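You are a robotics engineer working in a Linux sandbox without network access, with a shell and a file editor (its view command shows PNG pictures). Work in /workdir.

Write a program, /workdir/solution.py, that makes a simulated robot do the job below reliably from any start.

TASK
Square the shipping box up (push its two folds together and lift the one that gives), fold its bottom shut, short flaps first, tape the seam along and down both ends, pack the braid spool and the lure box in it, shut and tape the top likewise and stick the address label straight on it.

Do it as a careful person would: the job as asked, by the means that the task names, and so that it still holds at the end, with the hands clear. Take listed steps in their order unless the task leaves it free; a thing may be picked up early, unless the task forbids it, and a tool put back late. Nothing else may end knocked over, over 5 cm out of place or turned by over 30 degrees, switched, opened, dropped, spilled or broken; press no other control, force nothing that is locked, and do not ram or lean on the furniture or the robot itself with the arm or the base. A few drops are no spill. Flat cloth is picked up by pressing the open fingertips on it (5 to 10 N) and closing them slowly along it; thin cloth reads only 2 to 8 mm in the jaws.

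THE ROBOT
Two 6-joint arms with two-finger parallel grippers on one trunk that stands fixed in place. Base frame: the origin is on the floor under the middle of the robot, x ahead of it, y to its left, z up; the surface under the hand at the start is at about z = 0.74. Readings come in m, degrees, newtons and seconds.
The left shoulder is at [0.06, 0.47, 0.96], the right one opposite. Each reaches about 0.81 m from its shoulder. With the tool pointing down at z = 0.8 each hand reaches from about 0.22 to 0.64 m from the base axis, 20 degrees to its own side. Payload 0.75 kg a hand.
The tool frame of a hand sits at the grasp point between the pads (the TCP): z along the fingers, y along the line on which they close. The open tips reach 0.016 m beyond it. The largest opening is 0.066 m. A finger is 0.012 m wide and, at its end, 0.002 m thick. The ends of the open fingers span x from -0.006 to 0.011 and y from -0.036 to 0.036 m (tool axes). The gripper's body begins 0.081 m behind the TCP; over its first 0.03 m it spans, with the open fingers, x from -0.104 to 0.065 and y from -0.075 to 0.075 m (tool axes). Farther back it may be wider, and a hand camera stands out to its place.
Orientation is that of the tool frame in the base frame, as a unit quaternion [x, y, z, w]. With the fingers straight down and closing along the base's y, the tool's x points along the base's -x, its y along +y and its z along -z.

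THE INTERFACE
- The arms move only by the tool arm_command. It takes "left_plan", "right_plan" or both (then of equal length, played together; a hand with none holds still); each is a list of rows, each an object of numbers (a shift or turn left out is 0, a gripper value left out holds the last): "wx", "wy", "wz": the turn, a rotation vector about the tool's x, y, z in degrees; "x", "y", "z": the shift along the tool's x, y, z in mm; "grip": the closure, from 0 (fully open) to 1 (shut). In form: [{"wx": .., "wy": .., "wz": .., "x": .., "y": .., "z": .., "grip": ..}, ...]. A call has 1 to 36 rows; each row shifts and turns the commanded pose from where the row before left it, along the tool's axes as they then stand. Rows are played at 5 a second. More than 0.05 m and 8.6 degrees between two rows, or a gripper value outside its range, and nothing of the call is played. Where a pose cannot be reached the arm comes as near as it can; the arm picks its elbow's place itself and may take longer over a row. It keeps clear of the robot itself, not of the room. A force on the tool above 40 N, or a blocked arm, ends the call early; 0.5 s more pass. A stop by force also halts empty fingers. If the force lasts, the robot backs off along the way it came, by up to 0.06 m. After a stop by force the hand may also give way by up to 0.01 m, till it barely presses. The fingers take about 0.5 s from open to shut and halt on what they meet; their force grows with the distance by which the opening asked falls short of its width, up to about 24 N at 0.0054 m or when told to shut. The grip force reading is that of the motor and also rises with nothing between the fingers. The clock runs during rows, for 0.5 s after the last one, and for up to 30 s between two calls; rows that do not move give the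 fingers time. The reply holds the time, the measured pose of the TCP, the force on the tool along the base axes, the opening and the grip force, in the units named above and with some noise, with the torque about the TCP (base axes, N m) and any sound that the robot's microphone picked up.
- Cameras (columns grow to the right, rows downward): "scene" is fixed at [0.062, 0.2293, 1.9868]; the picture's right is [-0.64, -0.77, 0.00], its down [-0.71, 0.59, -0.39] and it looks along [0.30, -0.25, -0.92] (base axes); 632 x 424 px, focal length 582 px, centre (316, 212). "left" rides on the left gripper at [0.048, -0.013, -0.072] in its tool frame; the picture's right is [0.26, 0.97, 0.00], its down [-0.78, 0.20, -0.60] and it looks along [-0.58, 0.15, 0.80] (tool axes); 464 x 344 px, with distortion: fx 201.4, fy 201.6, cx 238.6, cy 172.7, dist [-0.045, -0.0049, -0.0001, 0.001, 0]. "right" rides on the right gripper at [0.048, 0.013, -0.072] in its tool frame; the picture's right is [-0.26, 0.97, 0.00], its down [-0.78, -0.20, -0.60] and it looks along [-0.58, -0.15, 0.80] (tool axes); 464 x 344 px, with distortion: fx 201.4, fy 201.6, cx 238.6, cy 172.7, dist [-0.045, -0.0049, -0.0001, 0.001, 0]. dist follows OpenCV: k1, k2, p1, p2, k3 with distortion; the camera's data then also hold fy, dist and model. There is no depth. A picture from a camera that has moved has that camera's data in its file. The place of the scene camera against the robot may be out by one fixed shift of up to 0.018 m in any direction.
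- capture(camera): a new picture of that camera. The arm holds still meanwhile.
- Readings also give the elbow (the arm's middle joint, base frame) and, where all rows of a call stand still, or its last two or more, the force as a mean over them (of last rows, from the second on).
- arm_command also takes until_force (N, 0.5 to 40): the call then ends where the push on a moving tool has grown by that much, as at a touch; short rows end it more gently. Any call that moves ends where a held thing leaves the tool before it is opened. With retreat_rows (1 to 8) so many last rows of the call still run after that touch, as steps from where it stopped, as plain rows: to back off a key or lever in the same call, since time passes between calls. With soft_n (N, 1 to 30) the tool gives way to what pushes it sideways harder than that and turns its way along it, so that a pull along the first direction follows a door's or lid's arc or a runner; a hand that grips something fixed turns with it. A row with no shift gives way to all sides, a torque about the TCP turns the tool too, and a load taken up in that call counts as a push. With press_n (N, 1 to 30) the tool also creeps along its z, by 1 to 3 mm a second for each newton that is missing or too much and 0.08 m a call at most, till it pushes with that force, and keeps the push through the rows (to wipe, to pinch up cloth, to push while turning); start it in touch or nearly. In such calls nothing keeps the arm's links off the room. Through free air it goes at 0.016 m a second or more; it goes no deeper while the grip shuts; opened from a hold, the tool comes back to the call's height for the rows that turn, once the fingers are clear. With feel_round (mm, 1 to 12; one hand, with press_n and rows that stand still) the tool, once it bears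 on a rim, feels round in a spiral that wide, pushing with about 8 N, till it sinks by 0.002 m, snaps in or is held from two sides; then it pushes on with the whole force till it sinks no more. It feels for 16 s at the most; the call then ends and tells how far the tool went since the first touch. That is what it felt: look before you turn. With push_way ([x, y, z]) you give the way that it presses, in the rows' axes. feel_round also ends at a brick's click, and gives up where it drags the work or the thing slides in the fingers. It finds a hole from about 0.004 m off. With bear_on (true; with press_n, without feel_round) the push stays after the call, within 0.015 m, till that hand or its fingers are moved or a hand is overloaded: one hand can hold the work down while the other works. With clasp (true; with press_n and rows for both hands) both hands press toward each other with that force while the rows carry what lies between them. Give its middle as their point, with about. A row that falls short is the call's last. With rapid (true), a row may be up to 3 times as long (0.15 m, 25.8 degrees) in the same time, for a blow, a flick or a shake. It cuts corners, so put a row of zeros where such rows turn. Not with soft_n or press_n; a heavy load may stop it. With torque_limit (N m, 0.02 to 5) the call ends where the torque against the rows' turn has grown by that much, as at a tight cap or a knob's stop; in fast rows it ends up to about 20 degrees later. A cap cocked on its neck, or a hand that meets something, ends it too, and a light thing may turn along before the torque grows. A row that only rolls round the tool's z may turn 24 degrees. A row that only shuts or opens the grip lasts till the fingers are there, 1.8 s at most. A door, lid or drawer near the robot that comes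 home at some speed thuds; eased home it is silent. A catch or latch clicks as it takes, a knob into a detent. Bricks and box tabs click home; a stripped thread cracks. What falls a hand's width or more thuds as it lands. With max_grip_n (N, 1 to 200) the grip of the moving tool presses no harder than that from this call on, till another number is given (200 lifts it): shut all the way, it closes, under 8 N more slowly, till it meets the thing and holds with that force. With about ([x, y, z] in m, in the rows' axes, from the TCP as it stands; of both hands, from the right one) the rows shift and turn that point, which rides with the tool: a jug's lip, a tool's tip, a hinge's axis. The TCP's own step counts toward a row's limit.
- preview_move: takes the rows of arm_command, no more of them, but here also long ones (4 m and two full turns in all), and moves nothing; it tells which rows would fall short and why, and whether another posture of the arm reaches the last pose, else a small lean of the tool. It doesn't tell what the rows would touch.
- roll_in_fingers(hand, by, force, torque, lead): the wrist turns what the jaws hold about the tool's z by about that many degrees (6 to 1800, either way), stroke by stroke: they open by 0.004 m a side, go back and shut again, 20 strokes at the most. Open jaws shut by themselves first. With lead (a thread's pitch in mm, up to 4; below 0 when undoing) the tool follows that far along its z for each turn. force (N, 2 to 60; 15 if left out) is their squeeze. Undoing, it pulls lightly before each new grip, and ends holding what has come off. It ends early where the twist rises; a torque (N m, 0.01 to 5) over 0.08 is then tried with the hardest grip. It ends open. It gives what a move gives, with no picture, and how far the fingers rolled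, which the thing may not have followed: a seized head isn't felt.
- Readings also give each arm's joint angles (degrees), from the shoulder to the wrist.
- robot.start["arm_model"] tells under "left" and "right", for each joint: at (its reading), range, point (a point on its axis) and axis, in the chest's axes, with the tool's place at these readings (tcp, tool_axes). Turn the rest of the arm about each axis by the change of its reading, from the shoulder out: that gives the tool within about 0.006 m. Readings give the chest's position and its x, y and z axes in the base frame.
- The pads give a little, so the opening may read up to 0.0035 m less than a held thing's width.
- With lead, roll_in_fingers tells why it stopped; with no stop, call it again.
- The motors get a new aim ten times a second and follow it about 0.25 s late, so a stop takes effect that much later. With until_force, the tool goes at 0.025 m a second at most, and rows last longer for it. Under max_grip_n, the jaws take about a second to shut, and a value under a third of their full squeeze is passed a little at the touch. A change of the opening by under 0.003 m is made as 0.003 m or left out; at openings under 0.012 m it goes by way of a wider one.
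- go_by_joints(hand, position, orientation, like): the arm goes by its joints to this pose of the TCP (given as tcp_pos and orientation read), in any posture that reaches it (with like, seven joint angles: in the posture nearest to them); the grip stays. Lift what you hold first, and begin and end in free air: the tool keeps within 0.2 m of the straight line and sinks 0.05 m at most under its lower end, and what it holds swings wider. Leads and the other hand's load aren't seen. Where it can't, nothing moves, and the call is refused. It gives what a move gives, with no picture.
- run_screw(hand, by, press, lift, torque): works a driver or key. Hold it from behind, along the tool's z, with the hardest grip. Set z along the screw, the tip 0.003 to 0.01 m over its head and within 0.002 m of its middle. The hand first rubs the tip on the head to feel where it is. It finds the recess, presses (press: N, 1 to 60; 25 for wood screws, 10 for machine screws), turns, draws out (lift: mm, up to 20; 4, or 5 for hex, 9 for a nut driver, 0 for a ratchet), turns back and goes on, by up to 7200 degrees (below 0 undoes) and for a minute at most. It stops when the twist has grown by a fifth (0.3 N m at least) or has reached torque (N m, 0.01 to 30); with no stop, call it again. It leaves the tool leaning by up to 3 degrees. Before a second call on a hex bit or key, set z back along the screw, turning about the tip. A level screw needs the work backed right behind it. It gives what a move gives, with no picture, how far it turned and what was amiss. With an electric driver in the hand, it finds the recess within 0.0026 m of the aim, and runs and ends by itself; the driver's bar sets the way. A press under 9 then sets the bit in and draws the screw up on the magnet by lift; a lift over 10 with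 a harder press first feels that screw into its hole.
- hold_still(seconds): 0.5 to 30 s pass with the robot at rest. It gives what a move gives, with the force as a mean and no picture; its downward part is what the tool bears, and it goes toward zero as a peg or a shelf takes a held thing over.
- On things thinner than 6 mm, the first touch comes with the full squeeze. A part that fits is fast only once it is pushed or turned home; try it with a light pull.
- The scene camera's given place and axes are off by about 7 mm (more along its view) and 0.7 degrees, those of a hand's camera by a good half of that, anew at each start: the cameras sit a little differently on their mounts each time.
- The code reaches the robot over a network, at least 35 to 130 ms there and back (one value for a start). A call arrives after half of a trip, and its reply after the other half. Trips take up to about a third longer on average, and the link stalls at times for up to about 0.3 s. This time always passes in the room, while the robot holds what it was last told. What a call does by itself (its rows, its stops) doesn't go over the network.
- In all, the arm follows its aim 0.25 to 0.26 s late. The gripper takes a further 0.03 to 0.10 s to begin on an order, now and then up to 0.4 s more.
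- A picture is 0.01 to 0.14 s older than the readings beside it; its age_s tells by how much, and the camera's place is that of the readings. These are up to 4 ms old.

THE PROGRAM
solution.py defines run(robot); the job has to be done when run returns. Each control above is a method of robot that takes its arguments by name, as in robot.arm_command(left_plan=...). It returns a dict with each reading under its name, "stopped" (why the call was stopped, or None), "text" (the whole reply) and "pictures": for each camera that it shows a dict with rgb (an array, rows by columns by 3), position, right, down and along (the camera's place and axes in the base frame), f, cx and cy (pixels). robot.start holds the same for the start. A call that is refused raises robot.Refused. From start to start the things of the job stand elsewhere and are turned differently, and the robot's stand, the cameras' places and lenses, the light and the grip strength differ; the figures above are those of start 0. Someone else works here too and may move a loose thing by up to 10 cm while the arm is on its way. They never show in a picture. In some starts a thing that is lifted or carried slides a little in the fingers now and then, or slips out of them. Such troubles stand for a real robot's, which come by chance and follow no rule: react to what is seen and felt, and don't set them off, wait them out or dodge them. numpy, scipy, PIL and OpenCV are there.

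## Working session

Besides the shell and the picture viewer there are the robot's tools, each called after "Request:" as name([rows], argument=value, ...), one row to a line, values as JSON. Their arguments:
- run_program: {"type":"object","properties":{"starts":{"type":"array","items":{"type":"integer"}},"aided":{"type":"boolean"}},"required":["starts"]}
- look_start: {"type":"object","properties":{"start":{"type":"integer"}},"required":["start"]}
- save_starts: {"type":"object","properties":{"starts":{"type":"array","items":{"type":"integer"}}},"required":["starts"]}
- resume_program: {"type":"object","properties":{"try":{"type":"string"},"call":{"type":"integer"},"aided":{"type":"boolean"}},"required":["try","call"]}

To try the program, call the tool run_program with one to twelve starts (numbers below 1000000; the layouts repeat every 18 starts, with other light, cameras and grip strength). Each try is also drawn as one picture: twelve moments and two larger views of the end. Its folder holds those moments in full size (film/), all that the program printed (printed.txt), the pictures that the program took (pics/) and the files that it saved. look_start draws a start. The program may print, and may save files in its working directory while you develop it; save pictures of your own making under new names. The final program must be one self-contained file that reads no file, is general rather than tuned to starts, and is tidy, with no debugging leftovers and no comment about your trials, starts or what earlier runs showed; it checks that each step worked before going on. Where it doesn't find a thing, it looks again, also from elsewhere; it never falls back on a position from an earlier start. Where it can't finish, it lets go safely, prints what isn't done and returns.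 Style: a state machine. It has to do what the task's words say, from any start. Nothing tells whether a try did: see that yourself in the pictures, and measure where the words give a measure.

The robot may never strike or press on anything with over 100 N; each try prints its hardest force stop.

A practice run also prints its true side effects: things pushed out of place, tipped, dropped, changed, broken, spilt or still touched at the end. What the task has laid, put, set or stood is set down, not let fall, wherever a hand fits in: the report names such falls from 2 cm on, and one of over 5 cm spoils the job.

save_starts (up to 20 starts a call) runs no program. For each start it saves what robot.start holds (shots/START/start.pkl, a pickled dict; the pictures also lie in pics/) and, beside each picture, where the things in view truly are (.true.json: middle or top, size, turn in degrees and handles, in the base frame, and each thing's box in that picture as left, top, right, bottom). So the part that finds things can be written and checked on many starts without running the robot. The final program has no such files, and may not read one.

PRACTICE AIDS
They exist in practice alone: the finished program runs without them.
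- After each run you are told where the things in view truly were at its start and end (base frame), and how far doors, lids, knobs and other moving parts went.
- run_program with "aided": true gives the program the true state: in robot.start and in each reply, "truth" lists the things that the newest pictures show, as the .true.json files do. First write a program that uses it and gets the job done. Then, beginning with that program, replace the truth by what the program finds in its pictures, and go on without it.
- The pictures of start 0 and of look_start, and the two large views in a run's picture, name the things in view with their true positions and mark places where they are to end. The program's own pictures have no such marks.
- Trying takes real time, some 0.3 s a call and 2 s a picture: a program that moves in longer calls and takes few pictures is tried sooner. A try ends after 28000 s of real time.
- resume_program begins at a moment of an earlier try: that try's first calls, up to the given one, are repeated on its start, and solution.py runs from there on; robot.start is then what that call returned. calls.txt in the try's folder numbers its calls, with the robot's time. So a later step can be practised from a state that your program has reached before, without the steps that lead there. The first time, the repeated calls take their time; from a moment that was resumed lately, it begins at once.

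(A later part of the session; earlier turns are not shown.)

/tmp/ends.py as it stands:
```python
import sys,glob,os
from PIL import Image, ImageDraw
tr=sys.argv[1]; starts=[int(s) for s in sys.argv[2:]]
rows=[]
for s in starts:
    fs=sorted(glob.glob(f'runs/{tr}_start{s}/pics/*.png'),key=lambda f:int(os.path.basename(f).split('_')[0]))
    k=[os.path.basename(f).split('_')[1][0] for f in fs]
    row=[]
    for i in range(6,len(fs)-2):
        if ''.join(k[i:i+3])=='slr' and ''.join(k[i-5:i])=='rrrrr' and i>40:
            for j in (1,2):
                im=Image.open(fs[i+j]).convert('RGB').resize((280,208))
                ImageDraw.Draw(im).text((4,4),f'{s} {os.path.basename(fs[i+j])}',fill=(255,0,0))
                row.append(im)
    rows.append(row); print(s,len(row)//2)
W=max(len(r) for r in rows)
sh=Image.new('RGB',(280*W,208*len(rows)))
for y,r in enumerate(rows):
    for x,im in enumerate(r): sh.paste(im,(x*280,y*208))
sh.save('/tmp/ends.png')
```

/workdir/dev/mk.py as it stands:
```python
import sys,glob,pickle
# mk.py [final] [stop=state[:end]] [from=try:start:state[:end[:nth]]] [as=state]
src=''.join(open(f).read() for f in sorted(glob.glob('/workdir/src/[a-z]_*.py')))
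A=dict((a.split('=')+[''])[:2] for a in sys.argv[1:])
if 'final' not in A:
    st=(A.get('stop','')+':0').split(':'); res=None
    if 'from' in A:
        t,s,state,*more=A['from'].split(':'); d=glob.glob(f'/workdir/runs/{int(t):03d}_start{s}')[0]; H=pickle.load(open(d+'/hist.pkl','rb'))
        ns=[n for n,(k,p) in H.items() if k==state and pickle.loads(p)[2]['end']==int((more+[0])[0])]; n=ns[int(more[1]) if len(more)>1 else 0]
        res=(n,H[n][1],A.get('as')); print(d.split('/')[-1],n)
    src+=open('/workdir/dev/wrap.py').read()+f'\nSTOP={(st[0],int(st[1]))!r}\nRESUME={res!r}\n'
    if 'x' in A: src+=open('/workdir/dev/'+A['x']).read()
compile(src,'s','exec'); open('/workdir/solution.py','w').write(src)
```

```bash
cd /workdir && cat dev/wrap.py; for f in R T W L P S H G Q; do echo "--$f"; cat dev/$f | head -8; done
```

```text
# ======== development wrapper
import pickle,time
np.set_printoptions(suppress=True,linewidth=200)
LOG=open('log.txt','w')
def log(*a): print(*a,file=LOG,flush=True)
class D: n=0; truth=[]; job=None; hist={}; pics=[]; cpu=0
def mm(v): return ' '.join(str(int(round(x*1000))) for x in v)
def thing(name): return next((t for t in D.truth or [] if t['name']==name),None)
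def true_box():
    T=D.truth or []
    W={t['name'].split()[2]:t for t in T if t['name'].startswith('shipping box') and t['name'].endswith('wall') and 'axis' in t}
    F={t['name'].split()[2]+t['name'].split()[3][0]:t for t in T if t['name'].startswith('shipping box') and t['name'].endswith('flap')}
    if not W or not F: return None
    k,w=next(iter(W.items())); x=-unit(w['axis']); al=w['now'] if k!='back' else 180-w['now']; fl=np.full(8,np.nan); out=[]
    for name,t in F.items():
        ax=unit(t['axis']); ax=unit(ax-x*(ax@x)); side=name[:-1]; s=1 if name[-1]=='b' else -1; tdir=ax*s
        fl[(0 if s>0 else 4)+('front','left','back','right').index(side)]=t['now']
        y={'front':tdir,'back':-tdir,'left':rot(x,-(180-al))@tdir,'right':rot(x,al)@tdir}[side]
        B=np.column_stack([x,y,np.cross(x,y)]); d=V(0,-cosd(al),sind(al))*0.17; n=V(0,sind(al),cosd(al))*0.002
        m={'front':V(0,0,-.002),'back':d+V(0,0,0.002),'left':V(0,.12,0)+d/2+n,'right':V(0,-.12,0)+d/2-n}[side]
        out.append((V(*t['pivot'])-B@(m-d/2+V(-s*(0.051 if side in('front','back') else 0.047),0,0)),B))
    u,_,vt=np.linalg.svd(sum(o[1] for o in out))
    b=Box(np.mean([o[0] for o in out],0),u@vt,al,fl)
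    return Box(b.middle,b.axes@rot(Z,180),180-al,fl[[4,7,6,5,0,3,2,1]]) if b.axes[2,0]>0.5 else b
def fl(b): return ' '.join('?' if np.isnan(v) else f'{v:.0f}' for v in b.flaps)
def boxline(b): return f"{mm(b.middle)} yaw {heading(b.axes[:,1]):.0f} up {b.axes[2,0]:.2f} c{b.corner:.0f} [{fl(b)}]"
def true_gun(tool,shift=0):
    t=thing('red tape gun')
    if not t: return None
    P,R=tool; c=V(*t['centre'])+shift; h=V(*t['handles'][0])+shift; gy=-R[:,1]; d=c-h; gx=unit(d-gy*(d@gy)); gz=np.cross(gx,gy)
    de=math.degrees(math.atan2(d@gy,d@gx))-10.4; G=rot(gz,de)@np.column_stack([gx,gy,gz])
    return c+G@V(-0.05,-0.017,0),G,math.degrees(math.atan2(gx@R[:,0],gx@R[:,2])),de
_call=Body.call; D.was=''
def call(self,name,**kw):
    r=_call(self,name,**kw); D.n+=1
    if 'truth' in r: D.truth=r['truth']
    if name=='capture': log(f"#{D.n} cap {kw['camera']}"); return r
    hands=[h for h in HANDS if h+'_plan' in kw or kw.get('hand')==h]
    o=f"#{D.n} t{r['t']:.0f}"
    for h in hands: o+=f" |{h[0]} {mm(self.pose(h)[0])} e {mm(self.lag(h))} F {' '.join(f'{v:.0f}' for v in r[h+'_ft_force'])} w{self.opening(h)*1000:.1f} g{r[h+'_grip_force']:.0f}"
    if 'right' in hands and 0.015<self.opening('right')<0.03 and thing('red tape gun'):
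        tool=self.pose('right'); g=true_gun(tool,getattr(D.job,'dev_shift',0)); o+=f" GUN {mm(tool[1].T@(g[0]-tool[0]))} psi {g[2]:.0f} de {g[3]:.0f}"
        b=true_box()
        if b and g[0][2]>0.9:
            m=b.middle+0.051*Z+getattr(D.job,'dev_shift',0); S=rot(Z,wrap(heading(b.axes[:,1])+35,180)-35); gx=S.T@g[1][:,0]
            o+=f" Q {mm(S.T@(g[0]+g[1]@V(0.19,-0.033,0.003)-m))} tilt {math.degrees(math.atan2(gx[0],-gx[2])):.0f} off {math.degrees(math.asin(gx[1])):.0f}"
    for h,(a,b) in D.worst.items():
        if a<8: o+=f" SING{h[0]} {a:.0f}"
        if b<3: o+=f" LIM{h[0]} {b:.0f}"
    D.worst={}
    b=true_box(); now=boxline(b) if b else ''
    if D.job and D.job.state in('pick_item','place_item','pick_label','lay_label','press_label','make_room','turn_over'):
        for k in (['address label'] if 'label' in D.job.state else ['braid spool','lure box']):
            t=thing(k); v=t and f" {k[:1].upper()} {mm(t['centre'])} y{t['yaw']:.0f} t{t['tilt']:.0f}"
            if v and v!=D.__dict__.get(k): o+=v; setattr(D,k,v)
    if now!=D.was: o+=' || '+now
    D.was=now; log(o)
    extra=[l for l in r['text'].split('\n') if not l.startswith(('t:','left_','right_','chest','left joints','right joints','stops so far','stopped in'))]
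    if extra or r['stopped']: log('    !!',str(r['stopped'])[:150],str(extra)[:260])
    return r
Body.call=call
_aim=Arm.aim; D.worst={}
def aim(self,pose):
    r=_aim(self,pose); a,b=D.worst.get(self.hand,(99,99)); D.worst[self.hand]=min(a,self.q[4]),min(b,margin(self.hand,pose)); return r
Arm.aim=aim
_take=Eyes.take
def take(self,*cams):
    ps=_take(self,*cams)
    for p in ps: pickle.dump((p.camera,np.clip(p.rgb,0,255).astype('u1'),p.f,p.centre,p.pose,getattr(p,'tool',None),p.screens,D.truth),open(f'p{D.n-len(ps)+1+ps.index(p):04d}.pkl','wb'))
    return ps
Eyes.take=take
_fit=Shape.fit
def fit(self,pictures,values,spread,*a,**k):
    r=_fit(self,pictures,values,spread,*a,**k); log(f"      fit {self.colour} share {r[1]:.2f}"); return r
Shape.fit=fit
_see=Job.see_box
def see(self,*a,**k):
    b=_see(self,*a,**k); t=true_box()
    if t and not hasattr(self,'dev_shift'): self.dev_shift=(b.middle-t.middle)*V(1,1,0)
    log('      seen',boxline(b),*(('ERR',mm(b.middle-t.middle),turn_of(b.axes@t.axes.T).round(1),f'c{b.corner-t.corner:.0f}') if t else ())); return b
Job.see_box=see
_roller=Job.see_roller
def roller(self,*a):
    r=_roller(self,*a); log('      roller',mm(r),'held',mm(self.held[0]),round(math.degrees(math.acos(self.held[1][2,0]))),'aside',round(self.aside*1000)); return r
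Job.see_roller=roller
_tfit=Thing.refit
def tfit(self,*a):
    r=_tfit(self,*a); log('      thing',mm(r[0][0]),round(heading(r[0][1][:,0]))); return r
Thing.refit=tfit
_gas=Job.gripped_as_seen
def gas(self,hand,thing,pose):
    f=thing.fit; o=[]
    def g(*a):
        r=f(*a); o.append(f"{(r[0][0]-pose[0])@pose[1][:,0]*1000:.0f}/{r[1]:.2f}"); return r
    thing.fit=g; r=_gas(self,hand,thing,pose); del thing.fit; log('      GAS',hand,*o,r); return r
Job.gripped_as_seen=gas
_ts=tape_shown
def tape_shown(p,rim,a,d):
    r=_ts(p,rim,a,d)
    if not r: log('      TAPE missing',round(a*1000),round(d*1000),r)
    return r
_step=Job.step
def step(self,state):
    robot=self.body.robot; last=self.body.last; self.body.robot=None; self.body.last=None
    D.hist[D.n]=(state,pickle.dumps(Job.__dict__ and flatten(self))); self.body.robot=robot; self.body.last=last; pickle.dump(D.hist,open('hist.pkl','wb'))
    log(f"== {state} end {self.end} at call {D.n} cpu {time.process_time():.0f}")
    if state==STOP[0] and self.end==STOP[1]: return None
    r=_step(self,state)
    if r=='recover': log('   TROUBLE in',state)
    if state=='survey':
        for k,e in self.eyes.errors.items(): log('   ',k,(e*np.where(np.abs(Eyes.ARM_SPREAD[-len(e):])<0.1,1000,1)).round(1))
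    return r
Job.step=step
def flatten(o):
    if type(o).__name__ in('Job','Body','Eyes','Arm','Box','Gun'): return ('@',type(o).__name__,{k:flatten(v) for k,v in o.__dict__.items() if not(isinstance(o,Eyes) and k=='body') and k not in('seen','pictures')})
    if isinstance(o,Item): return ('@item',(list(ITEMS)+sum(FALLEN.values(),[])).index(o))
    if isinstance(o,dict): return {k:flatten(v) for k,v in o.items()}
    return o
def restore(o,into=None):
    if isinstance(o,tuple) and len(o)==3 and isinstance(o[0],str) and o[0]=='@':
        x=into if into is not None else object.__new__(globals()[o[1]])
        for k,v in o[2].items():
            if k not in('robot','last'): setattr(x,k,restore(v,getattr(x,k,None) if k in('body','eyes') else None))
        return x
    if isinstance(o,tuple) and o and isinstance(o[0],str) and o[0]=='@item': return (list(ITEMS)+sum(FALLEN.values(),[]))[o[1]]
    if isinstance(o,dict): return {k:restore(v) for k,v in o.items()}
    return o
def run(robot):
    D.truth=robot.start.get('truth')
    if RESUME:
        D.n=RESUME[0]
        if 'left_tcp_pos' not in robot.start: robot.start=robot.hold_still(seconds=0.5); D.n+=1
    job=D.job=Job(robot)
    if RESUME:
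        job.dev_shift=V(-0.006,0.001,0)
        restore(pickle.loads(RESUME[1]),job); job.visits[job.state,job.end+job.packed]-=1; job.state=RESUME[2] or job.state
    try: job.run()
    except Exception as e:
        import traceback; log(traceback.format_exc()); print('EXC',repr(e)[:200])
--R
#!/bin/bash
# R try start lo hi : calls lo..hi, compact
d=$(printf "/workdir/runs/%03d_start%s" $1 $2)
awk -v lo=$3 -v hi=$4 '/^#/{n=substr($1,2)+0} n>=lo&&n<=hi' $d/log.txt | grep -v ' cap \|  fit ' | sed -E 's/ t[0-9]+ \|/ |/; s/ g[0-9]+//g; s/ up -?[01].0[0-9]//; s/ +!! None//; s/ w6[0-9.]*//g; s/ yaw / y/; s/GUN.*de -?[0-9]+ //; s/ ERR.*//; s/ at call.*//' | { [ -n "$F" ] && cat || sed -E 's/ F [-0-9]* [-0-9]* [-0-9]*//g'; } | sed -E ':a;N;$!ba;s/\n \[.heard: ([a-z, ]*).\]/ <\1>/g' | cut -c1-${C:-150}
--T
#!/usr/bin/env python3
# T try [starts]: per taping: true psi/across sequence and believed psi
import sys,glob,re
for d in sorted(glob.glob(f'/workdir/runs/{int(sys.argv[1]):03d}_start*')):
    s=d.split('start')[1]
    if len(sys.argv)>2 and s not in sys.argv[2:]: continue
    out=None
    for l in open(d+'/log.txt'):
--W
#!/usr/bin/env python3
# W near|far try [starts]: per taping: across,up,flex and sounds on a wall
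import sys,glob,re
near=sys.argv[1]=='near'
for d in sorted(glob.glob(f'/workdir/runs/{int(sys.argv[2]):03d}_start*')):
    s=d.split('start')[1]
    if len(sys.argv)>3 and s not in sys.argv[3:]: continue
    out=None
--L
#!/bin/bash
# L try start [from-pattern] [lines] : the log of a try
d=$(ls -d /workdir/runs/$(printf %03d $1)_start$2); grep -v ' cap ' $d/log.txt | sed -n "/${3:-.}/,\$p" | head -${4:-200} | cut -c1-${W:-190}; grep -v '^ *File\|^ *[~^]\+$' $d/printed.txt | tail -${P:-0} | cut -c1-200
--P
#!/bin/bash
# P cols scale [glob] : montage of the last try's pictures
d=$(ls -d /workdir/runs/${T:-}* | tail -1); python3 /workdir/dev/mont.py /tmp/a.png $1 $2 $(ls $d/pics/*${3:-}.png | grep -v /000_ | sed "s/\$/${4:-}/")
--S
#!/usr/bin/env python3
# S try : one summary per start
import sys,glob,re,itertools
for d in sorted(glob.glob(f'/workdir/runs/{int(sys.argv[1]):03d}_start*'),key=lambda d:int(d.split('start')[1])):
    if len(sys.argv)>2 and d.split('start')[1] not in sys.argv[2:]: continue
    L=open(d+'/log.txt').read().split('\n'); out=[]; n=''
    for l in L:
        if l.startswith('#'): n=l.split()[0]
--H
#!/bin/bash
# very compact log
C=300 /workdir/dev/G "$@" | grep -v '^ *File\|^ *[~^]\+$\|^    [a-z].*(' | sed -E 's/ w6[0-9.]* g[0-9]*//g; s/ g[0-9]+//g; s/ F [-0-9]* [-0-9]* [-0-9]*//g; s/ \[90 90 90 90\]//; s/ t[0-9]+ \|/ |/; s/ yaw / y/' | cut -c1-${C:-150}
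--G
#!/bin/bash
# compact log
W=400 /workdir/dev/L "$@" | sed -E 's/ w[0-9.]+ g[0-9]+ GUN/ GUN/; s/ up -?1.00//; s/ [-0-9?]+ [-0-9?]+ [-0-9?]+ [-0-9?]+\]/]/; s/!! None //' | awk '/^ +fit /{f=f" "$4; next} {if(f!=""){sub(/^ +/,"   "); print $0" <"f">"; f=""} else print}' | cut -c1-${C:-170}
--Q
#!/bin/bash
awk -v lo=$3 -v hi=$4 '/^#/{n=substr($1,2)+0} n>=lo&&n<=hi' $(printf "/workdir/runs/%03d_start%s" $1 $2)/log.txt | grep -E "^#.*(GUN|\|l)|heard" | sed -E 's/ t[0-9]+ \|r [-0-9 ]*e/ e/; s/ F [-0-9]* [-0-9]* [-0-9]*//; s/ up -1.*//; s/ g[0-9]+ GUN.*psi/ p/; s/.*heard(.*)/\1/' | sed -E ':a;N;$!ba;s/\n:/ /g' | cut -c1-120
```

```bash
cd /workdir && cat src/b_see.py
```

```text
# ------------------------------------------------------------------------------------ vision

class Picture:
    """An undistorted, white-balanced picture with its camera's pose and maps of its colours."""

    def __init__(self, camera, data, tint=None):
        self.camera, self.f, self.centre = camera, float(data['f']), V(data['cx'], data['cy'])
        rgb = np.asarray(data['rgb'])
        if data.get('dist') is not None:
            def lens(fy):
                return np.array([[self.f, 0, data['cx']], [0, fy, data['cy']], [0, 0, 1]])
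            rgb = cv2.undistort(rgb, lens(data.get('fy', self.f)), np.array(data['dist'], float), None, lens(self.f))
        self.size = V(rgb.shape[1], rgb.shape[0])
        u, _, vt = np.linalg.svd(np.column_stack([data['right'], data['down'], data['along']]))
        self.pose = np.array(data['position'], float), u @ vt
        smooth = cv2.GaussianBlur(rgb.astype('f4'), (0, 0), 0.7)
        self.tint = self.grey_tint(smooth) if tint is None else tint
        self.rgb = smooth * self.tint
        self.screens, self.maps = None, {}

    @staticmethod
    def grey_tint(rgb):
        pixels = rgb[::2, ::2].reshape(-1, 3)
        pixels = pixels[(pixels.min(1) > 50) & (pixels.max(1) < 245)]
        casts, cast = np.log(pixels[:, [0, 2]] / pixels[:, [1]]), np.zeros(2)
        for radius in (0.22, 0.12, 0.06):
            near = np.linalg.norm(casts - cast, axis=1) < radius
            if near.any():
                cast = np.median(casts[near], 0)
        return np.exp(-V(cast[0], 0, cast[1])).astype('f4')

    def colour(self, name):
        """How much each pixel is of a colour, from 0 to 1."""
        if name not in self.maps:
            r, g, b = cv2.split(self.rgb)
            warm, red = (r - b) / (r + b + 14), (r - g) / (r + g + 14)
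            self.maps[name] = np.clip({
                'warm': lambda: warm,
                'card': lambda: warm / 0.2 * (r > g),
                'orange': lambda: np.minimum((red - 0.08) / 0.1, (g - b) / (np.abs(r - b) + 10) * 8 - 0.5),
                'tape': lambda: np.minimum((warm - 0.27) / 0.2, (g - b) / (np.abs(r - b) + 10) * 8 - 1),
                'red': lambda: np.minimum(red / 0.25, 2 - (g - b) / (np.abs(r - b) + 10) * 7),
                'white': lambda: np.minimum(np.minimum(b, r) / 200, 1.15 - warm / 0.18),
            }[name](), 0, 1).astype('f4')
        return self.maps[name]

    def sample(self, image, pixels):
        flat = np.nan_to_num(pixels).reshape(-1, 2).astype('f4')
        flat = np.pad(flat, ((0, -len(flat) % 1024), (0, 0))).reshape(-1, 1024, 2)
        if not len(flat):
            return np.zeros(pixels.shape[:-1] + image.shape[2:])
        values = cv2.remap(image, flat, None, cv2.INTER_LINEAR, borderMode=cv2.BORDER_REPLICATE)
        return values.reshape(-1, *image.shape[2:])[:pixels.size // 2].reshape(pixels.shape[:-1] + image.shape[2:])

    def depth(self, points):
        return (points - self.pose[0]) @ self.pose[1][:, 2]

    def project(self, points):
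        local = (points - self.pose[0]) @ self.pose[1]
        return self.centre + self.f * local[..., :2] / np.maximum(local[..., 2:], 1e-3)

    def inside(self, pixels):
        return ((pixels > 4) & (pixels < self.size - 5)).all(-1)

    def hits(self, pixels, solids):
        """The depth of the nearest block behind each pixel, inf where there is none."""
        middles, axes, halves = solids
        rays = np.column_stack([(pixels - self.centre) / self.f, np.ones(len(pixels))]) @ self.pose[1].T
        start = np.einsum('bi,bij->bj', self.pose[0] - middles, axes)[:, None]
        way = rays @ axes
        way = np.where(np.abs(way) < 1e-9, 1e-9, way)
        t0, t1 = (-halves[:, None] - start) / way, (halves[:, None] - start) / way
        near, far = np.minimum(t0, t1).max(2), np.maximum(t0, t1).min(2)
        return np.where((near <= far) & (far > 0), near, np.inf).min(0)

    def shows(self, points):
        """Which points lie in the picture and are not hidden by the robot."""
        pixels, depth = self.project(points), self.depth(points)
        return self.inside(pixels) & (depth > 0.03) & (self.hits(pixels, self.screens) > depth - 0.002)

    def hidden(self):
        """A map of the pixels that the robot covers."""
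        if 'hidden' not in self.maps:
            columns, rows = np.meshgrid(np.arange(3, self.size[0], 6), np.arange(3, self.size[1], 6))
            covered = np.isfinite(self.hits(np.column_stack([columns.ravel(), rows.ravel()]), self.screens))
            self.maps['hidden'] = cv2.resize(covered.reshape(rows.shape).astype('f4'), self.rgb.shape[1::-1])
        return self.maps['hidden']

    def edges(self, colour, pixels, normals, reach):
        """Where the colour ends along each normal, and whether it ends there clearly."""
        offsets = np.arange(-reach - 3, reach + 3.1, 0.5)
        values = self.sample(self.colour(colour), pixels[:, None] + offsets[:, None] * normals[:, None])
        total = np.cumsum(np.pad(values, ((0, 0), (1, 0))), 1)
        drop = (2 * total[:, 6:-6] - total[:, :-12] - total[:, 12:]) / 6
        offsets = offsets[5:-6] + 0.25
        rows = np.arange(len(pixels))
        best = np.clip(np.argmax(drop - 0.25 * (offsets / reach) ** 2, 1), 1, len(offsets) - 2)
        before, peak, after = (drop[rows, best + k] for k in (-1, 0, 1))
        fine = np.clip(0.5 * (before - after) / np.minimum(before - 2 * peak + after, -1e-6), -1, 1)
        return pixels + (offsets[best] + 0.5 * fine)[:, None] * normals, peak > 0.3


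class Shape:
    """A thing of one colour. `build` makes its blocks from a vector of values; of the blocks
    named in `discs` only the ellipse in their x-y plane counts."""

    def __init__(self, colour, build, discs=(), pitch=0.012):
        self.colour, self.build, self.discs, self.pitch = colour, build, discs, pitch

    def edge_points(self, solids):
        """Points on all edges: the block of each, its place in that block and the edge's direction."""
        ids, places, ways = [], [], []
        for i, half in enumerate(solids[2]):
            if i in self.discs:
                angles = np.linspace(0, 2 * math.pi, 32, endpoint=False)
                ring = np.column_stack([np.cos(angles), np.sin(angles), 0 * angles])
                found = [(ring * half, np.cross(Z, ring))]
            else:
                found = []
                for axis, s1, s2 in itertools.product(np.flatnonzero(half > 0.005), (-1, 1), (-1, 1)):
                    t = np.linspace(-1, 1, int(2 * half[axis] / self.pitch) + 3)[1:-1]
                    place = np.roll(np.column_stack([t, 0 * t + s1, 0 * t + s2]), axis, 1)
                    found.append((place * half, np.tile(np.eye(3)[axis], (len(t), 1))))
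            for place, way in found:
                ids += [i] * len(place)
                places.append(place)
                ways.append(way)
        return np.array(ids), np.vstack(places), np.vstack(ways)

    @staticmethod
    def points(solids, ids, places):
        return solids[0][ids] + np.einsum('nij,nj->ni', solids[1][ids], places)

    def outline(self, picture, values, whole=False):
        """The points of the outline that a picture shows (or all), with their pixels and outward normals."""
        solids = self.build(values)
        ids, places, ways = self.edge_points(solids)
        points = self.points(solids, ids, places)
        keep = picture.depth(points) > 0.05 if whole else picture.shows(points)
        ids, places, ways = ids[keep], places[keep], ways[keep]
        pixels = picture.project(self.points(solids, ids, places))
        along = picture.project(self.points(solids, ids, places + 1e-4 * ways)) - pixels
        normals = along[:, ::-1] * V(1, -1) / (np.linalg.norm(along, axis=1, keepdims=True) + 1e-12)
        round_ = np.isin(ids, self.discs)
        inward = picture.project(self.points(solids, ids, places * 0.9)) - pixels
        flat = tuple(np.delete(column, self.discs, 0) for column in solids)

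        def free(distance):
            if not len(flat[0]):
                return np.ones(len(ids), bool)
            return np.isinf(picture.hits(pixels + distance * normals, flat))
        ahead, behind = free(0.05), free(-0.05)
        normals[np.where(round_, (inward * normals).sum(1) > 0, behind)] *= -1
        keep = free(2) & free(5) & (round_ | ((ahead != behind) & ~free(-2) & ~free(-4)))
        return ids[keep], places[keep], pixels[keep], normals[keep]

    def fit(self, pictures, values, spread, reaches=(12, 6, 3, 3), adjust=None, extra=None, also=()):
        """Fits the values to the pictures, each held near its guess by its spread (0 fixes it).

        `adjust` sets the pictures' poses from the values, `extra` adds residuals in pixels, and
        `also` names shapes of other colours that share the values.
        Gives the values, the share of the outline that lies on an edge, and the values' spreads.
        """
        guess, spread = np.array(values, float), np.array(spread, float)
        free, z = np.flatnonzero(spread), np.zeros(np.count_nonzero(spread))

        def unpack(z):
            x = guess.copy()
            x[free] += z * spread[free]
            if adjust:
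                adjust(x)
            return x

        def residuals(z):
            x = unpack(z)
            solids = {shape: shape.build(x) for shape in (self, *also)}
            parts = [((picture.project(self.points(solids[shape], ids, places)) - found) * normals).sum(1)
                     for shape, picture, ids, places, found, normals in matches]
            return np.concatenate(parts + ([extra(x)] if extra else []))

        for reach in reaches:
            x, matches, total = unpack(z), [], 0
            for shape, picture in itertools.product((self, *also), pictures):
                ids, places, pixels, normals = shape.outline(picture, x)
                found, clear = picture.edges(shape.colour, pixels, normals, reach)
                matches.append((shape, picture, ids[clear], places[clear], found[clear], normals[clear]))
                total += len(ids)
            r = residuals(z)
            J = np.column_stack([(residuals(z + 1e-3 * e) - r) / 1e-3 for e in np.eye(len(z))])
            z0 = z
            for _ in range(5):
                now = r + J @ (z - z0)
                weights = 1 / (1 + (now / (reach / 4)) ** 2) / (0.6 + reach / 8) ** 2
                information = J.T @ (J * weights[:, None]) + np.eye(len(z))
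                z = z - np.linalg.solve(information, J.T @ (weights * now) + z)
        share = np.count_nonzero(np.abs(residuals(z)) < 1.5) / max(total, 20)
        left = np.zeros(len(guess))
        left[free] = spread[free] * np.sqrt(np.diag(np.linalg.inv(information)))
        return unpack(z), share, left

    def evidence(self, pictures, values):
        """How well the colour ends at the outline, summed along it; edges that fall together count once."""
        total = 0
        for picture in pictures:
            _, _, pixels, normals = self.outline(picture, values)
            inner, outer = (picture.sample(picture.colour(self.colour), pixels + k * normals) for k in (-4, 4))
            crowd = (np.linalg.norm(pixels[:, None] - pixels, axis=2) < 4).sum(1)
            total += ((inner - outer - 0.35) / crowd).sum()
        return total

    def search(self, pictures, values, shift, yaw, step=0.008):
        """Tries the thing at places and turns round a guess (values 0, 1 and 3), and gives the best
        one with the contrast across its outline."""
        values = np.array(values, float)
        grid = np.arange(-shift, shift + 1e-6, step)
        moves = np.array([(dx, dy, 0) for dx in grid for dy in grid])
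        best = -1, values
        for turned in np.arange(-yaw, yaw + 1e-6, 5):
            x = values.copy()
            x[3] += turned
            score, count = np.zeros(len(moves)), np.zeros(len(moves))
            for picture in pictures:
                ids, places, _, normals = self.outline(picture, x, whole=True)
                some = slice(None, None, len(ids) // 60 + 1)
                points = self.points(self.build(x), ids[some], places[some]) + moves[:, None]
                pixels = picture.project(points)
                across = normals[some] * (0.75 * step * picture.f / np.maximum(picture.depth(points), 0.05))[..., None]
                seen = picture.inside(pixels) & (picture.sample(picture.hidden(), pixels) < 0.5)
                colour = picture.colour(self.colour)
                drop = picture.sample(colour, pixels - across) - picture.sample(colour, pixels + across)
                score += (drop * seen).sum(1)
                count += seen.sum(1)
            score /= np.maximum(count, 0.7 * count.max() + 10)
            if score.max() > best[0]:
                x[:2] += moves[score.argmax(), :2]
                best = score.max(), x
        return best[1], best[0]


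class Thing:
    """A rigid thing, given as parts of one colour each: (colour, blocks, which of them are discs)."""

    def __init__(self, *parts):
        self.parts = parts

    @staticmethod
    def pose(base, x):
        return base[0] + base[1] @ x[:3], base[1] @ turn(Z * x[3]) @ turn((x[4], x[5], 0))

    def shapes(self, base):
        return [Shape(colour, lambda x, slabs=slabs: blocks(slabs, *self.pose(base, x)), discs, 0.006)
                for colour, slabs, discs in self.parts]

    def fit(self, pictures, pose, spread, reaches=(24, 12, 6, 3, 3)):
        """The pose that fits the pictures, and the share of the outline that bears it out."""
        first, *others = self.shapes(pose)
        x, share, _ = first.fit(pictures, np.zeros(6), spread, reaches, also=others)
        return self.pose(pose, x), share

    def refit(self, pictures, pose):
        return self.fit(pictures, pose, (0.01, 0.01, 0, 5, 0, 0))

    def find(self, pictures, middle, shift, yaw):
        """Seeks the thing as it lies, round a place and within so many degrees."""
        origin = np.zeros(3), np.eye(3)
        x, contrast = self.shapes(origin)[0].search(pictures, np.r_[middle, 0, 0, 0], shift, yaw,
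                                                    0.008 if yaw else 0.005)
        pose, share = self.refit(pictures, self.pose(origin, x))
        return pose, share * min(contrast / 0.35, 1)


def prism(middle, radius, half_height, n):
    """Blocks that together make a cylinder."""
    return [(middle, rot(Z, angle), V(radius * cosd(60 / n), radius * sind(90 / n), half_height))
            for angle in np.arange(n) * 180 / n]


def disc(middle, radius):
    return middle, np.eye(3), V(radius, radius, 0)


# The tape gun's frame sits in its handle where that is gripped: x to the nose, z up as it lies.
ROLLER, NOSE = V(0.19, -0.034, 0.003), V(0.195, 0, -0.029)
HANDLE = slab(-0.107, 0.021, -0.011, 0.011, -0.014, 0.014)
GUN = Thing(('red', [HANDLE, disc(V(0.082, 0.027, 0.027), 0.036)], (1,)),
            ('tape', prism(V(0.082, 0.027, 0.003), 0.053, 0.024, 12) + prism(ROLLER, 0.014, 0.024, 4)
             + [(V(0.1525, 0.006, 0.003), rot(Z, -60.7), V(0.056, 0.0005, 0.024))], ()))
LURE = Thing(('orange', [slab(-0.065, 0.065, -0.0225, 0.0225, 0, 0.035)], ()))
LURE_ON_SIDE = Thing(('orange', [slab(-0.065, 0.065, -0.0175, 0.0175, 0, 0.045)], ()))
SPOOL = Thing(('white', [disc(0.04 * Z, 0.022)], (0,)))
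LABEL = Thing(('white', [slab(-0.057, 0.057, -0.038, 0.038, -0.0001, 0.0001)], ()))

# Each thing is sought round a place, within a distance and a turn, and hands keep clear of its bulk.
REGION = {GUN: (V(0.43, -0.49, 0.769), 0.22, 50), LURE: (V(0.38, 0.16, TABLE), 0.25, 90),
          SPOOL: (V(0.38, 0.16, TABLE), 0.25, 0), LABEL: (V(0.57, 0.15, 0.815), 0.2, 40)}
BULK = {GUN: [block for _, slabs, _ in GUN.parts for block in slabs], LURE: LURE.parts[0][1],
        SPOOL: [slab(-0.028, 0.028, -0.028, 0.028, 0, 0.04)],
        LABEL: [slab(-0.057, 0, -0.038, 0.038, -0.03, 0), slab(-0.034, 0.085, -0.06, 0.06, -0.075, 0)]}


def obstacles(pictures, *things):
    """Groups of blocks round those of the things that the pictures show."""
    found = {thing: thing.find(pictures, *REGION[thing]) for thing in things}
    return [blocks(BULK[thing], *pose) for thing, (pose, share) in found.items() if share > 0.4]


def upturned_gun(hand_view, scene):
    """The pose of the gun's handle, if the red hub of the roll shows on the wrong side of that."""
    (p, G), share = Thing(('red', [HANDLE], ())).find([hand_view, scene], REGION[GUN][0], 0.28, 60)
    usual, wrong = scene.sample(scene.colour('red'),
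                                scene.project(p + V((0.082, 0.04, 0.027), (0.082, -0.048, 0.027)) @ G.T))
    return (p, G) if share > 0.5 and wrong > usual + 0.5 else None


FLAT = np.eye(3)
STANDING = np.column_stack([-Z, X, -Y])
FRONT, FAR, BACK, NEAR = range(4)


class Box:
    """The shipping box: the middle of its walls, its axes, its corner angle and its flaps' angles.

    The first four flaps are those of the end that is worked on. Its x runs from that end to the
    other, its y along the front wall, its z toward the back wall.
    """

    def __init__(self, middle, axes, corner=90.0, flaps=np.zeros(8)):
        self.middle, self.axes, self.corner, self.flaps = np.array(middle, float), axes, corner, np.array(flaps, float)

    def values(self):
        return np.r_[self.middle, 0, 0, 0, self.corner, self.flaps]

    def changed(self, x):
        box = Box(x[:3], turn((x[4], x[5], 0)) @ rot(Z, x[3]) @ self.axes, x[6], x[7:15])
        box.middle[2] += self.axes[2] @ (box.side() - self.side()) / 2
        return box

    def opened(self, corner):
        """The box with another corner angle and its front wall where it is."""
        box = self.moved(self.middle, corner=corner)
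        box.middle += self.on_front(0, 0) - box.on_front(0, 0)
        return box

    def moved(self, middle, axes=None, corner=None):
        return Box(middle, self.axes if axes is None else axes, corner or self.corner, self.flaps)

    def toward(self, other, part):
        middle, axes = blend((self.middle, self.axes), (other.middle, other.axes), part)
        return self.moved(middle, axes, self.corner + (other.corner - self.corner) * part)

    def way_to(self, other, shift=0.012, angle=3.0):
        n = max(steps_between((self.middle, self.axes), (other.middle, other.axes), shift, angle),
                math.ceil(abs(other.corner - self.corner) / angle))
        return [self.toward(other, k / n) for k in range(1, n + 1)]

    def near(self, other, shift, angle):
        return steps_between((self.middle, self.axes), (other.middle, other.axes), shift, angle) == 1

    def shape(self):
        return Shape('card', lambda x: self.changed(x).panels())

    def side(self):
        """From the front wall to the back wall, in the box's axes."""
        return 0.17 * V(0, -cosd(self.corner), sind(self.corner))

    def panels(self):
        a, d = V(0, -0.12, 0) - self.side() / 2, V(0, 0.12, 0) - self.side() / 2
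        ring, slabs = [a, d, -a, -d, a], []
        for wall in range(4):
            length = (0.24, 0.17)[wall % 2]
            along = (ring[wall + 1] - ring[wall]) / length
            inward = V(0, -along[2], along[1])
            middle = (ring[wall] + ring[wall + 1]) / 2 - 0.002 * inward
            slabs.append((middle, np.array([X, along, inward]).T, (0.0505, length / 2, 0.002)))
            for end, up in ((0, -X), (4, X)):
                c, s = cosd(self.flaps[end + wall]), sind(self.flaps[end + wall])
                out = c * up + s * inward
                slabs.append((middle + (0.051, 0.047)[wall % 2] * up + 0.0425 * out,
                              np.array([out, along, c * inward - s * up]).T, (0.0425, length / 2 - 0.003, 0.002)))
        return blocks(slabs, self.middle, self.axes)

    def yaw(self):
        return heading(self.axes[:, 1])

    def rim(self):
        """Of the standing box: the middle of its upper rim, and axes along the seam, to the front and up."""
        return self.middle + 0.051 * Z, rot(Z, self.yaw())

    def on_front(self, x, y, z=0.0):
        """A point from the middle of the front wall's inner face."""
        return self.middle + self.axes @ (V(x, y, z) - self.side() / 2)

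    def on_back(self, x, y, z=0.0):
        """A point from the middle of the back wall's inner face."""
        return self.middle + self.axes @ (V(x, y, z) + self.side() / 2)


def tape_shown(pictures, rim, along, down):
    """Whether a picture shows tape at a place on the seam, or so far down an end of the box."""
    m, S = rim
    points = m + np.array([(along, across, 0.002 - down) for across in (-0.05, -0.008, 0.008, 0.05)]) @ S.T
    outward = S[:, 0] * np.sign(along) if down else Z
    for picture in pictures:
        ray = picture.pose[0] - points[1]
        if picture.f * (ray @ outward) / (ray @ ray) > 150 and picture.shows(points).all():
            warm = picture.sample(picture.colour('warm'), picture.project(points))
            if warm[1:3].mean() - warm[::3].max() > 0.1 and warm.min() > 0.08:
                return True
    return False


class Eyes:
    """Takes pictures and gives them their true poses."""

    ARM_SPREAD = V(1, 0.5, 0.5, 3, 3, 3, 0.004, 0.004, 0.003, 0.005, 0.005, 0.005, 0.3, 0.3, 0.3)
    SCENE_SPREAD = V(0.012, 0.012, 0.015, 0.7, 0.7, 0.7)
    FINGERTIPS = np.array([(0.0065, -0.033, 0.016), (0.0065, 0.033, 0.016)])

    def __init__(self, body):
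        self.body, self.tints = body, {}
        self.errors = {'scene': np.zeros(6), 'left': np.zeros(15), 'right': np.zeros(15)}

    def take(self, *cameras):
        pictures = []
        for camera in cameras:
            picture = Picture(camera, self.body.call('capture', camera=camera)['pictures'][camera],
                              self.tints.get(camera))
            self.tints[camera], picture.given = picture.tint, picture.pose
            if camera in HANDS:
                p, R = self.body.read_pose(camera)
                picture.q = self.body.read_joints(camera)
                picture.given = R.T @ (picture.pose[0] - p), R.T @ picture.pose[1]
            picture.screens = self.body.outline(camera)
            self.place(picture, self.errors[camera])
            pictures.append(picture)
        return pictures

    @staticmethod
    def place(picture, error):
        """Sets a picture's pose by its camera's errors; for a hand's camera those of its arm come first."""
        p, R = picture.given[0] + error[-6:-3], turn(error[-3:]) @ picture.given[1]
        if picture.camera in HANDS:
            tcp, tool = fk(picture.camera, picture.q + error[:6])[:2]
            picture.tool = tcp + error[6:9], tool
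            p, R = picture.tool[0] + tool @ p, tool @ R
        picture.pose = p, R

    def fingertips(self, pictures):
        """The pixels of the two open fingertips, which stay dark in all pictures of a hand's camera."""
        first = pictures[0]
        light = np.percentile([picture.rgb.max(2) for picture in pictures], 80, axis=0)
        pixels = []
        for side, (u, v) in zip((1, -1), first.project(first.tool[0] + self.FINGERTIPS @ first.tool[1].T).astype(int)):
            window = cv2.resize(light[v - 30:v + 30, u - 30:u + 30], None, fx=4, fy=4)
            rows, columns = np.nonzero(window < 0.5 * (np.percentile(window, 5) + np.percentile(window, 80)))
            tip = np.argmax(side * columns - 1.2 * rows)
            pixels.append((u - 30.4 + columns[tip] / 4, v - 30.4 + rows[tip] / 4))
        return np.array(pixels)

    def calibrate(self, pictures, box):
        """Fits the errors of both arms and all cameras, and the flat box, to pictures of that box."""
        parts = {'scene': slice(15, 21), 'left': slice(21, 36), 'right': slice(36, 51)}
        own = {hand: [picture for picture in pictures if picture.camera == hand] for hand in HANDS}
        tips = {hand: self.fingertips(own[hand]) for hand in HANDS}

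        def adjust(x):
            for picture in pictures:
                self.place(picture, x[parts[picture.camera]])

        def tip_residuals(_):
            views = [own[hand][0] for hand in HANDS]
            return np.tile([view.project(view.tool[0] + self.FINGERTIPS @ view.tool[1].T) - tips[view.camera]
                            for view in views], 6).ravel()

        spread = np.r_[0.02, 0.02, 0, 3, np.zeros(11), self.SCENE_SPREAD, self.ARM_SPREAD, self.ARM_SPREAD]
        x, share, _ = box.shape().fit(pictures, np.r_[box.values(), np.zeros(36)], spread, (32, 24, 16, 8, 4, 3, 3),
                                      adjust, tip_residuals)
        self.errors = {camera: x[part] for camera, part in parts.items()}
        for hand, arm in self.body.arms.items():
            arm.zero, arm.base = self.errors[hand][:6], self.errors[hand][6:9]
        return box.changed(x), share
```

```bash
cd /workdir && cp solution.py /workdir/solution_final_126.py && python3 /tmp/ends.py 127 212 213 214 215 217 218 219 220 221 223; ls runs/127_start222/pics | grep png | sort -n | tail -50 | tr '\n' ' '; python3 dev/mk.py stop=pick_label:1
```

```text
212 2
213 2
214 2
215 1
217 3
218 2
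219 2
220 2
221 2
223 2
290_right.png 292_right.png 303_right.png 311_right.png 316_scene.png 317_left.png 318_right.png 321_scene.png 340_scene.png 341_left.png 342_right.png 345_left.png 346_scene.png 349_left.png 356_scene.png 357_left.png 358_right.png 361_left.png 362_scene.png 365_left.png 369_left.png 372_scene.png 373_left.png 384_scene.png 385_left.png 386_right.png 394_scene.png 395_left.png 396_right.png 399_left.png 400_scene.png 405_left.png 411_scene.png 412_left.png 413_right.png 416_left.png 417_scene.png 421_left.png 425_left.png 428_scene.png 429_left.png 439_scene.png 440_left.png 441_right.png 449_scene.png 450_left.png 451_right.png 454_left.png 455_scene.png 458_left.png 
```

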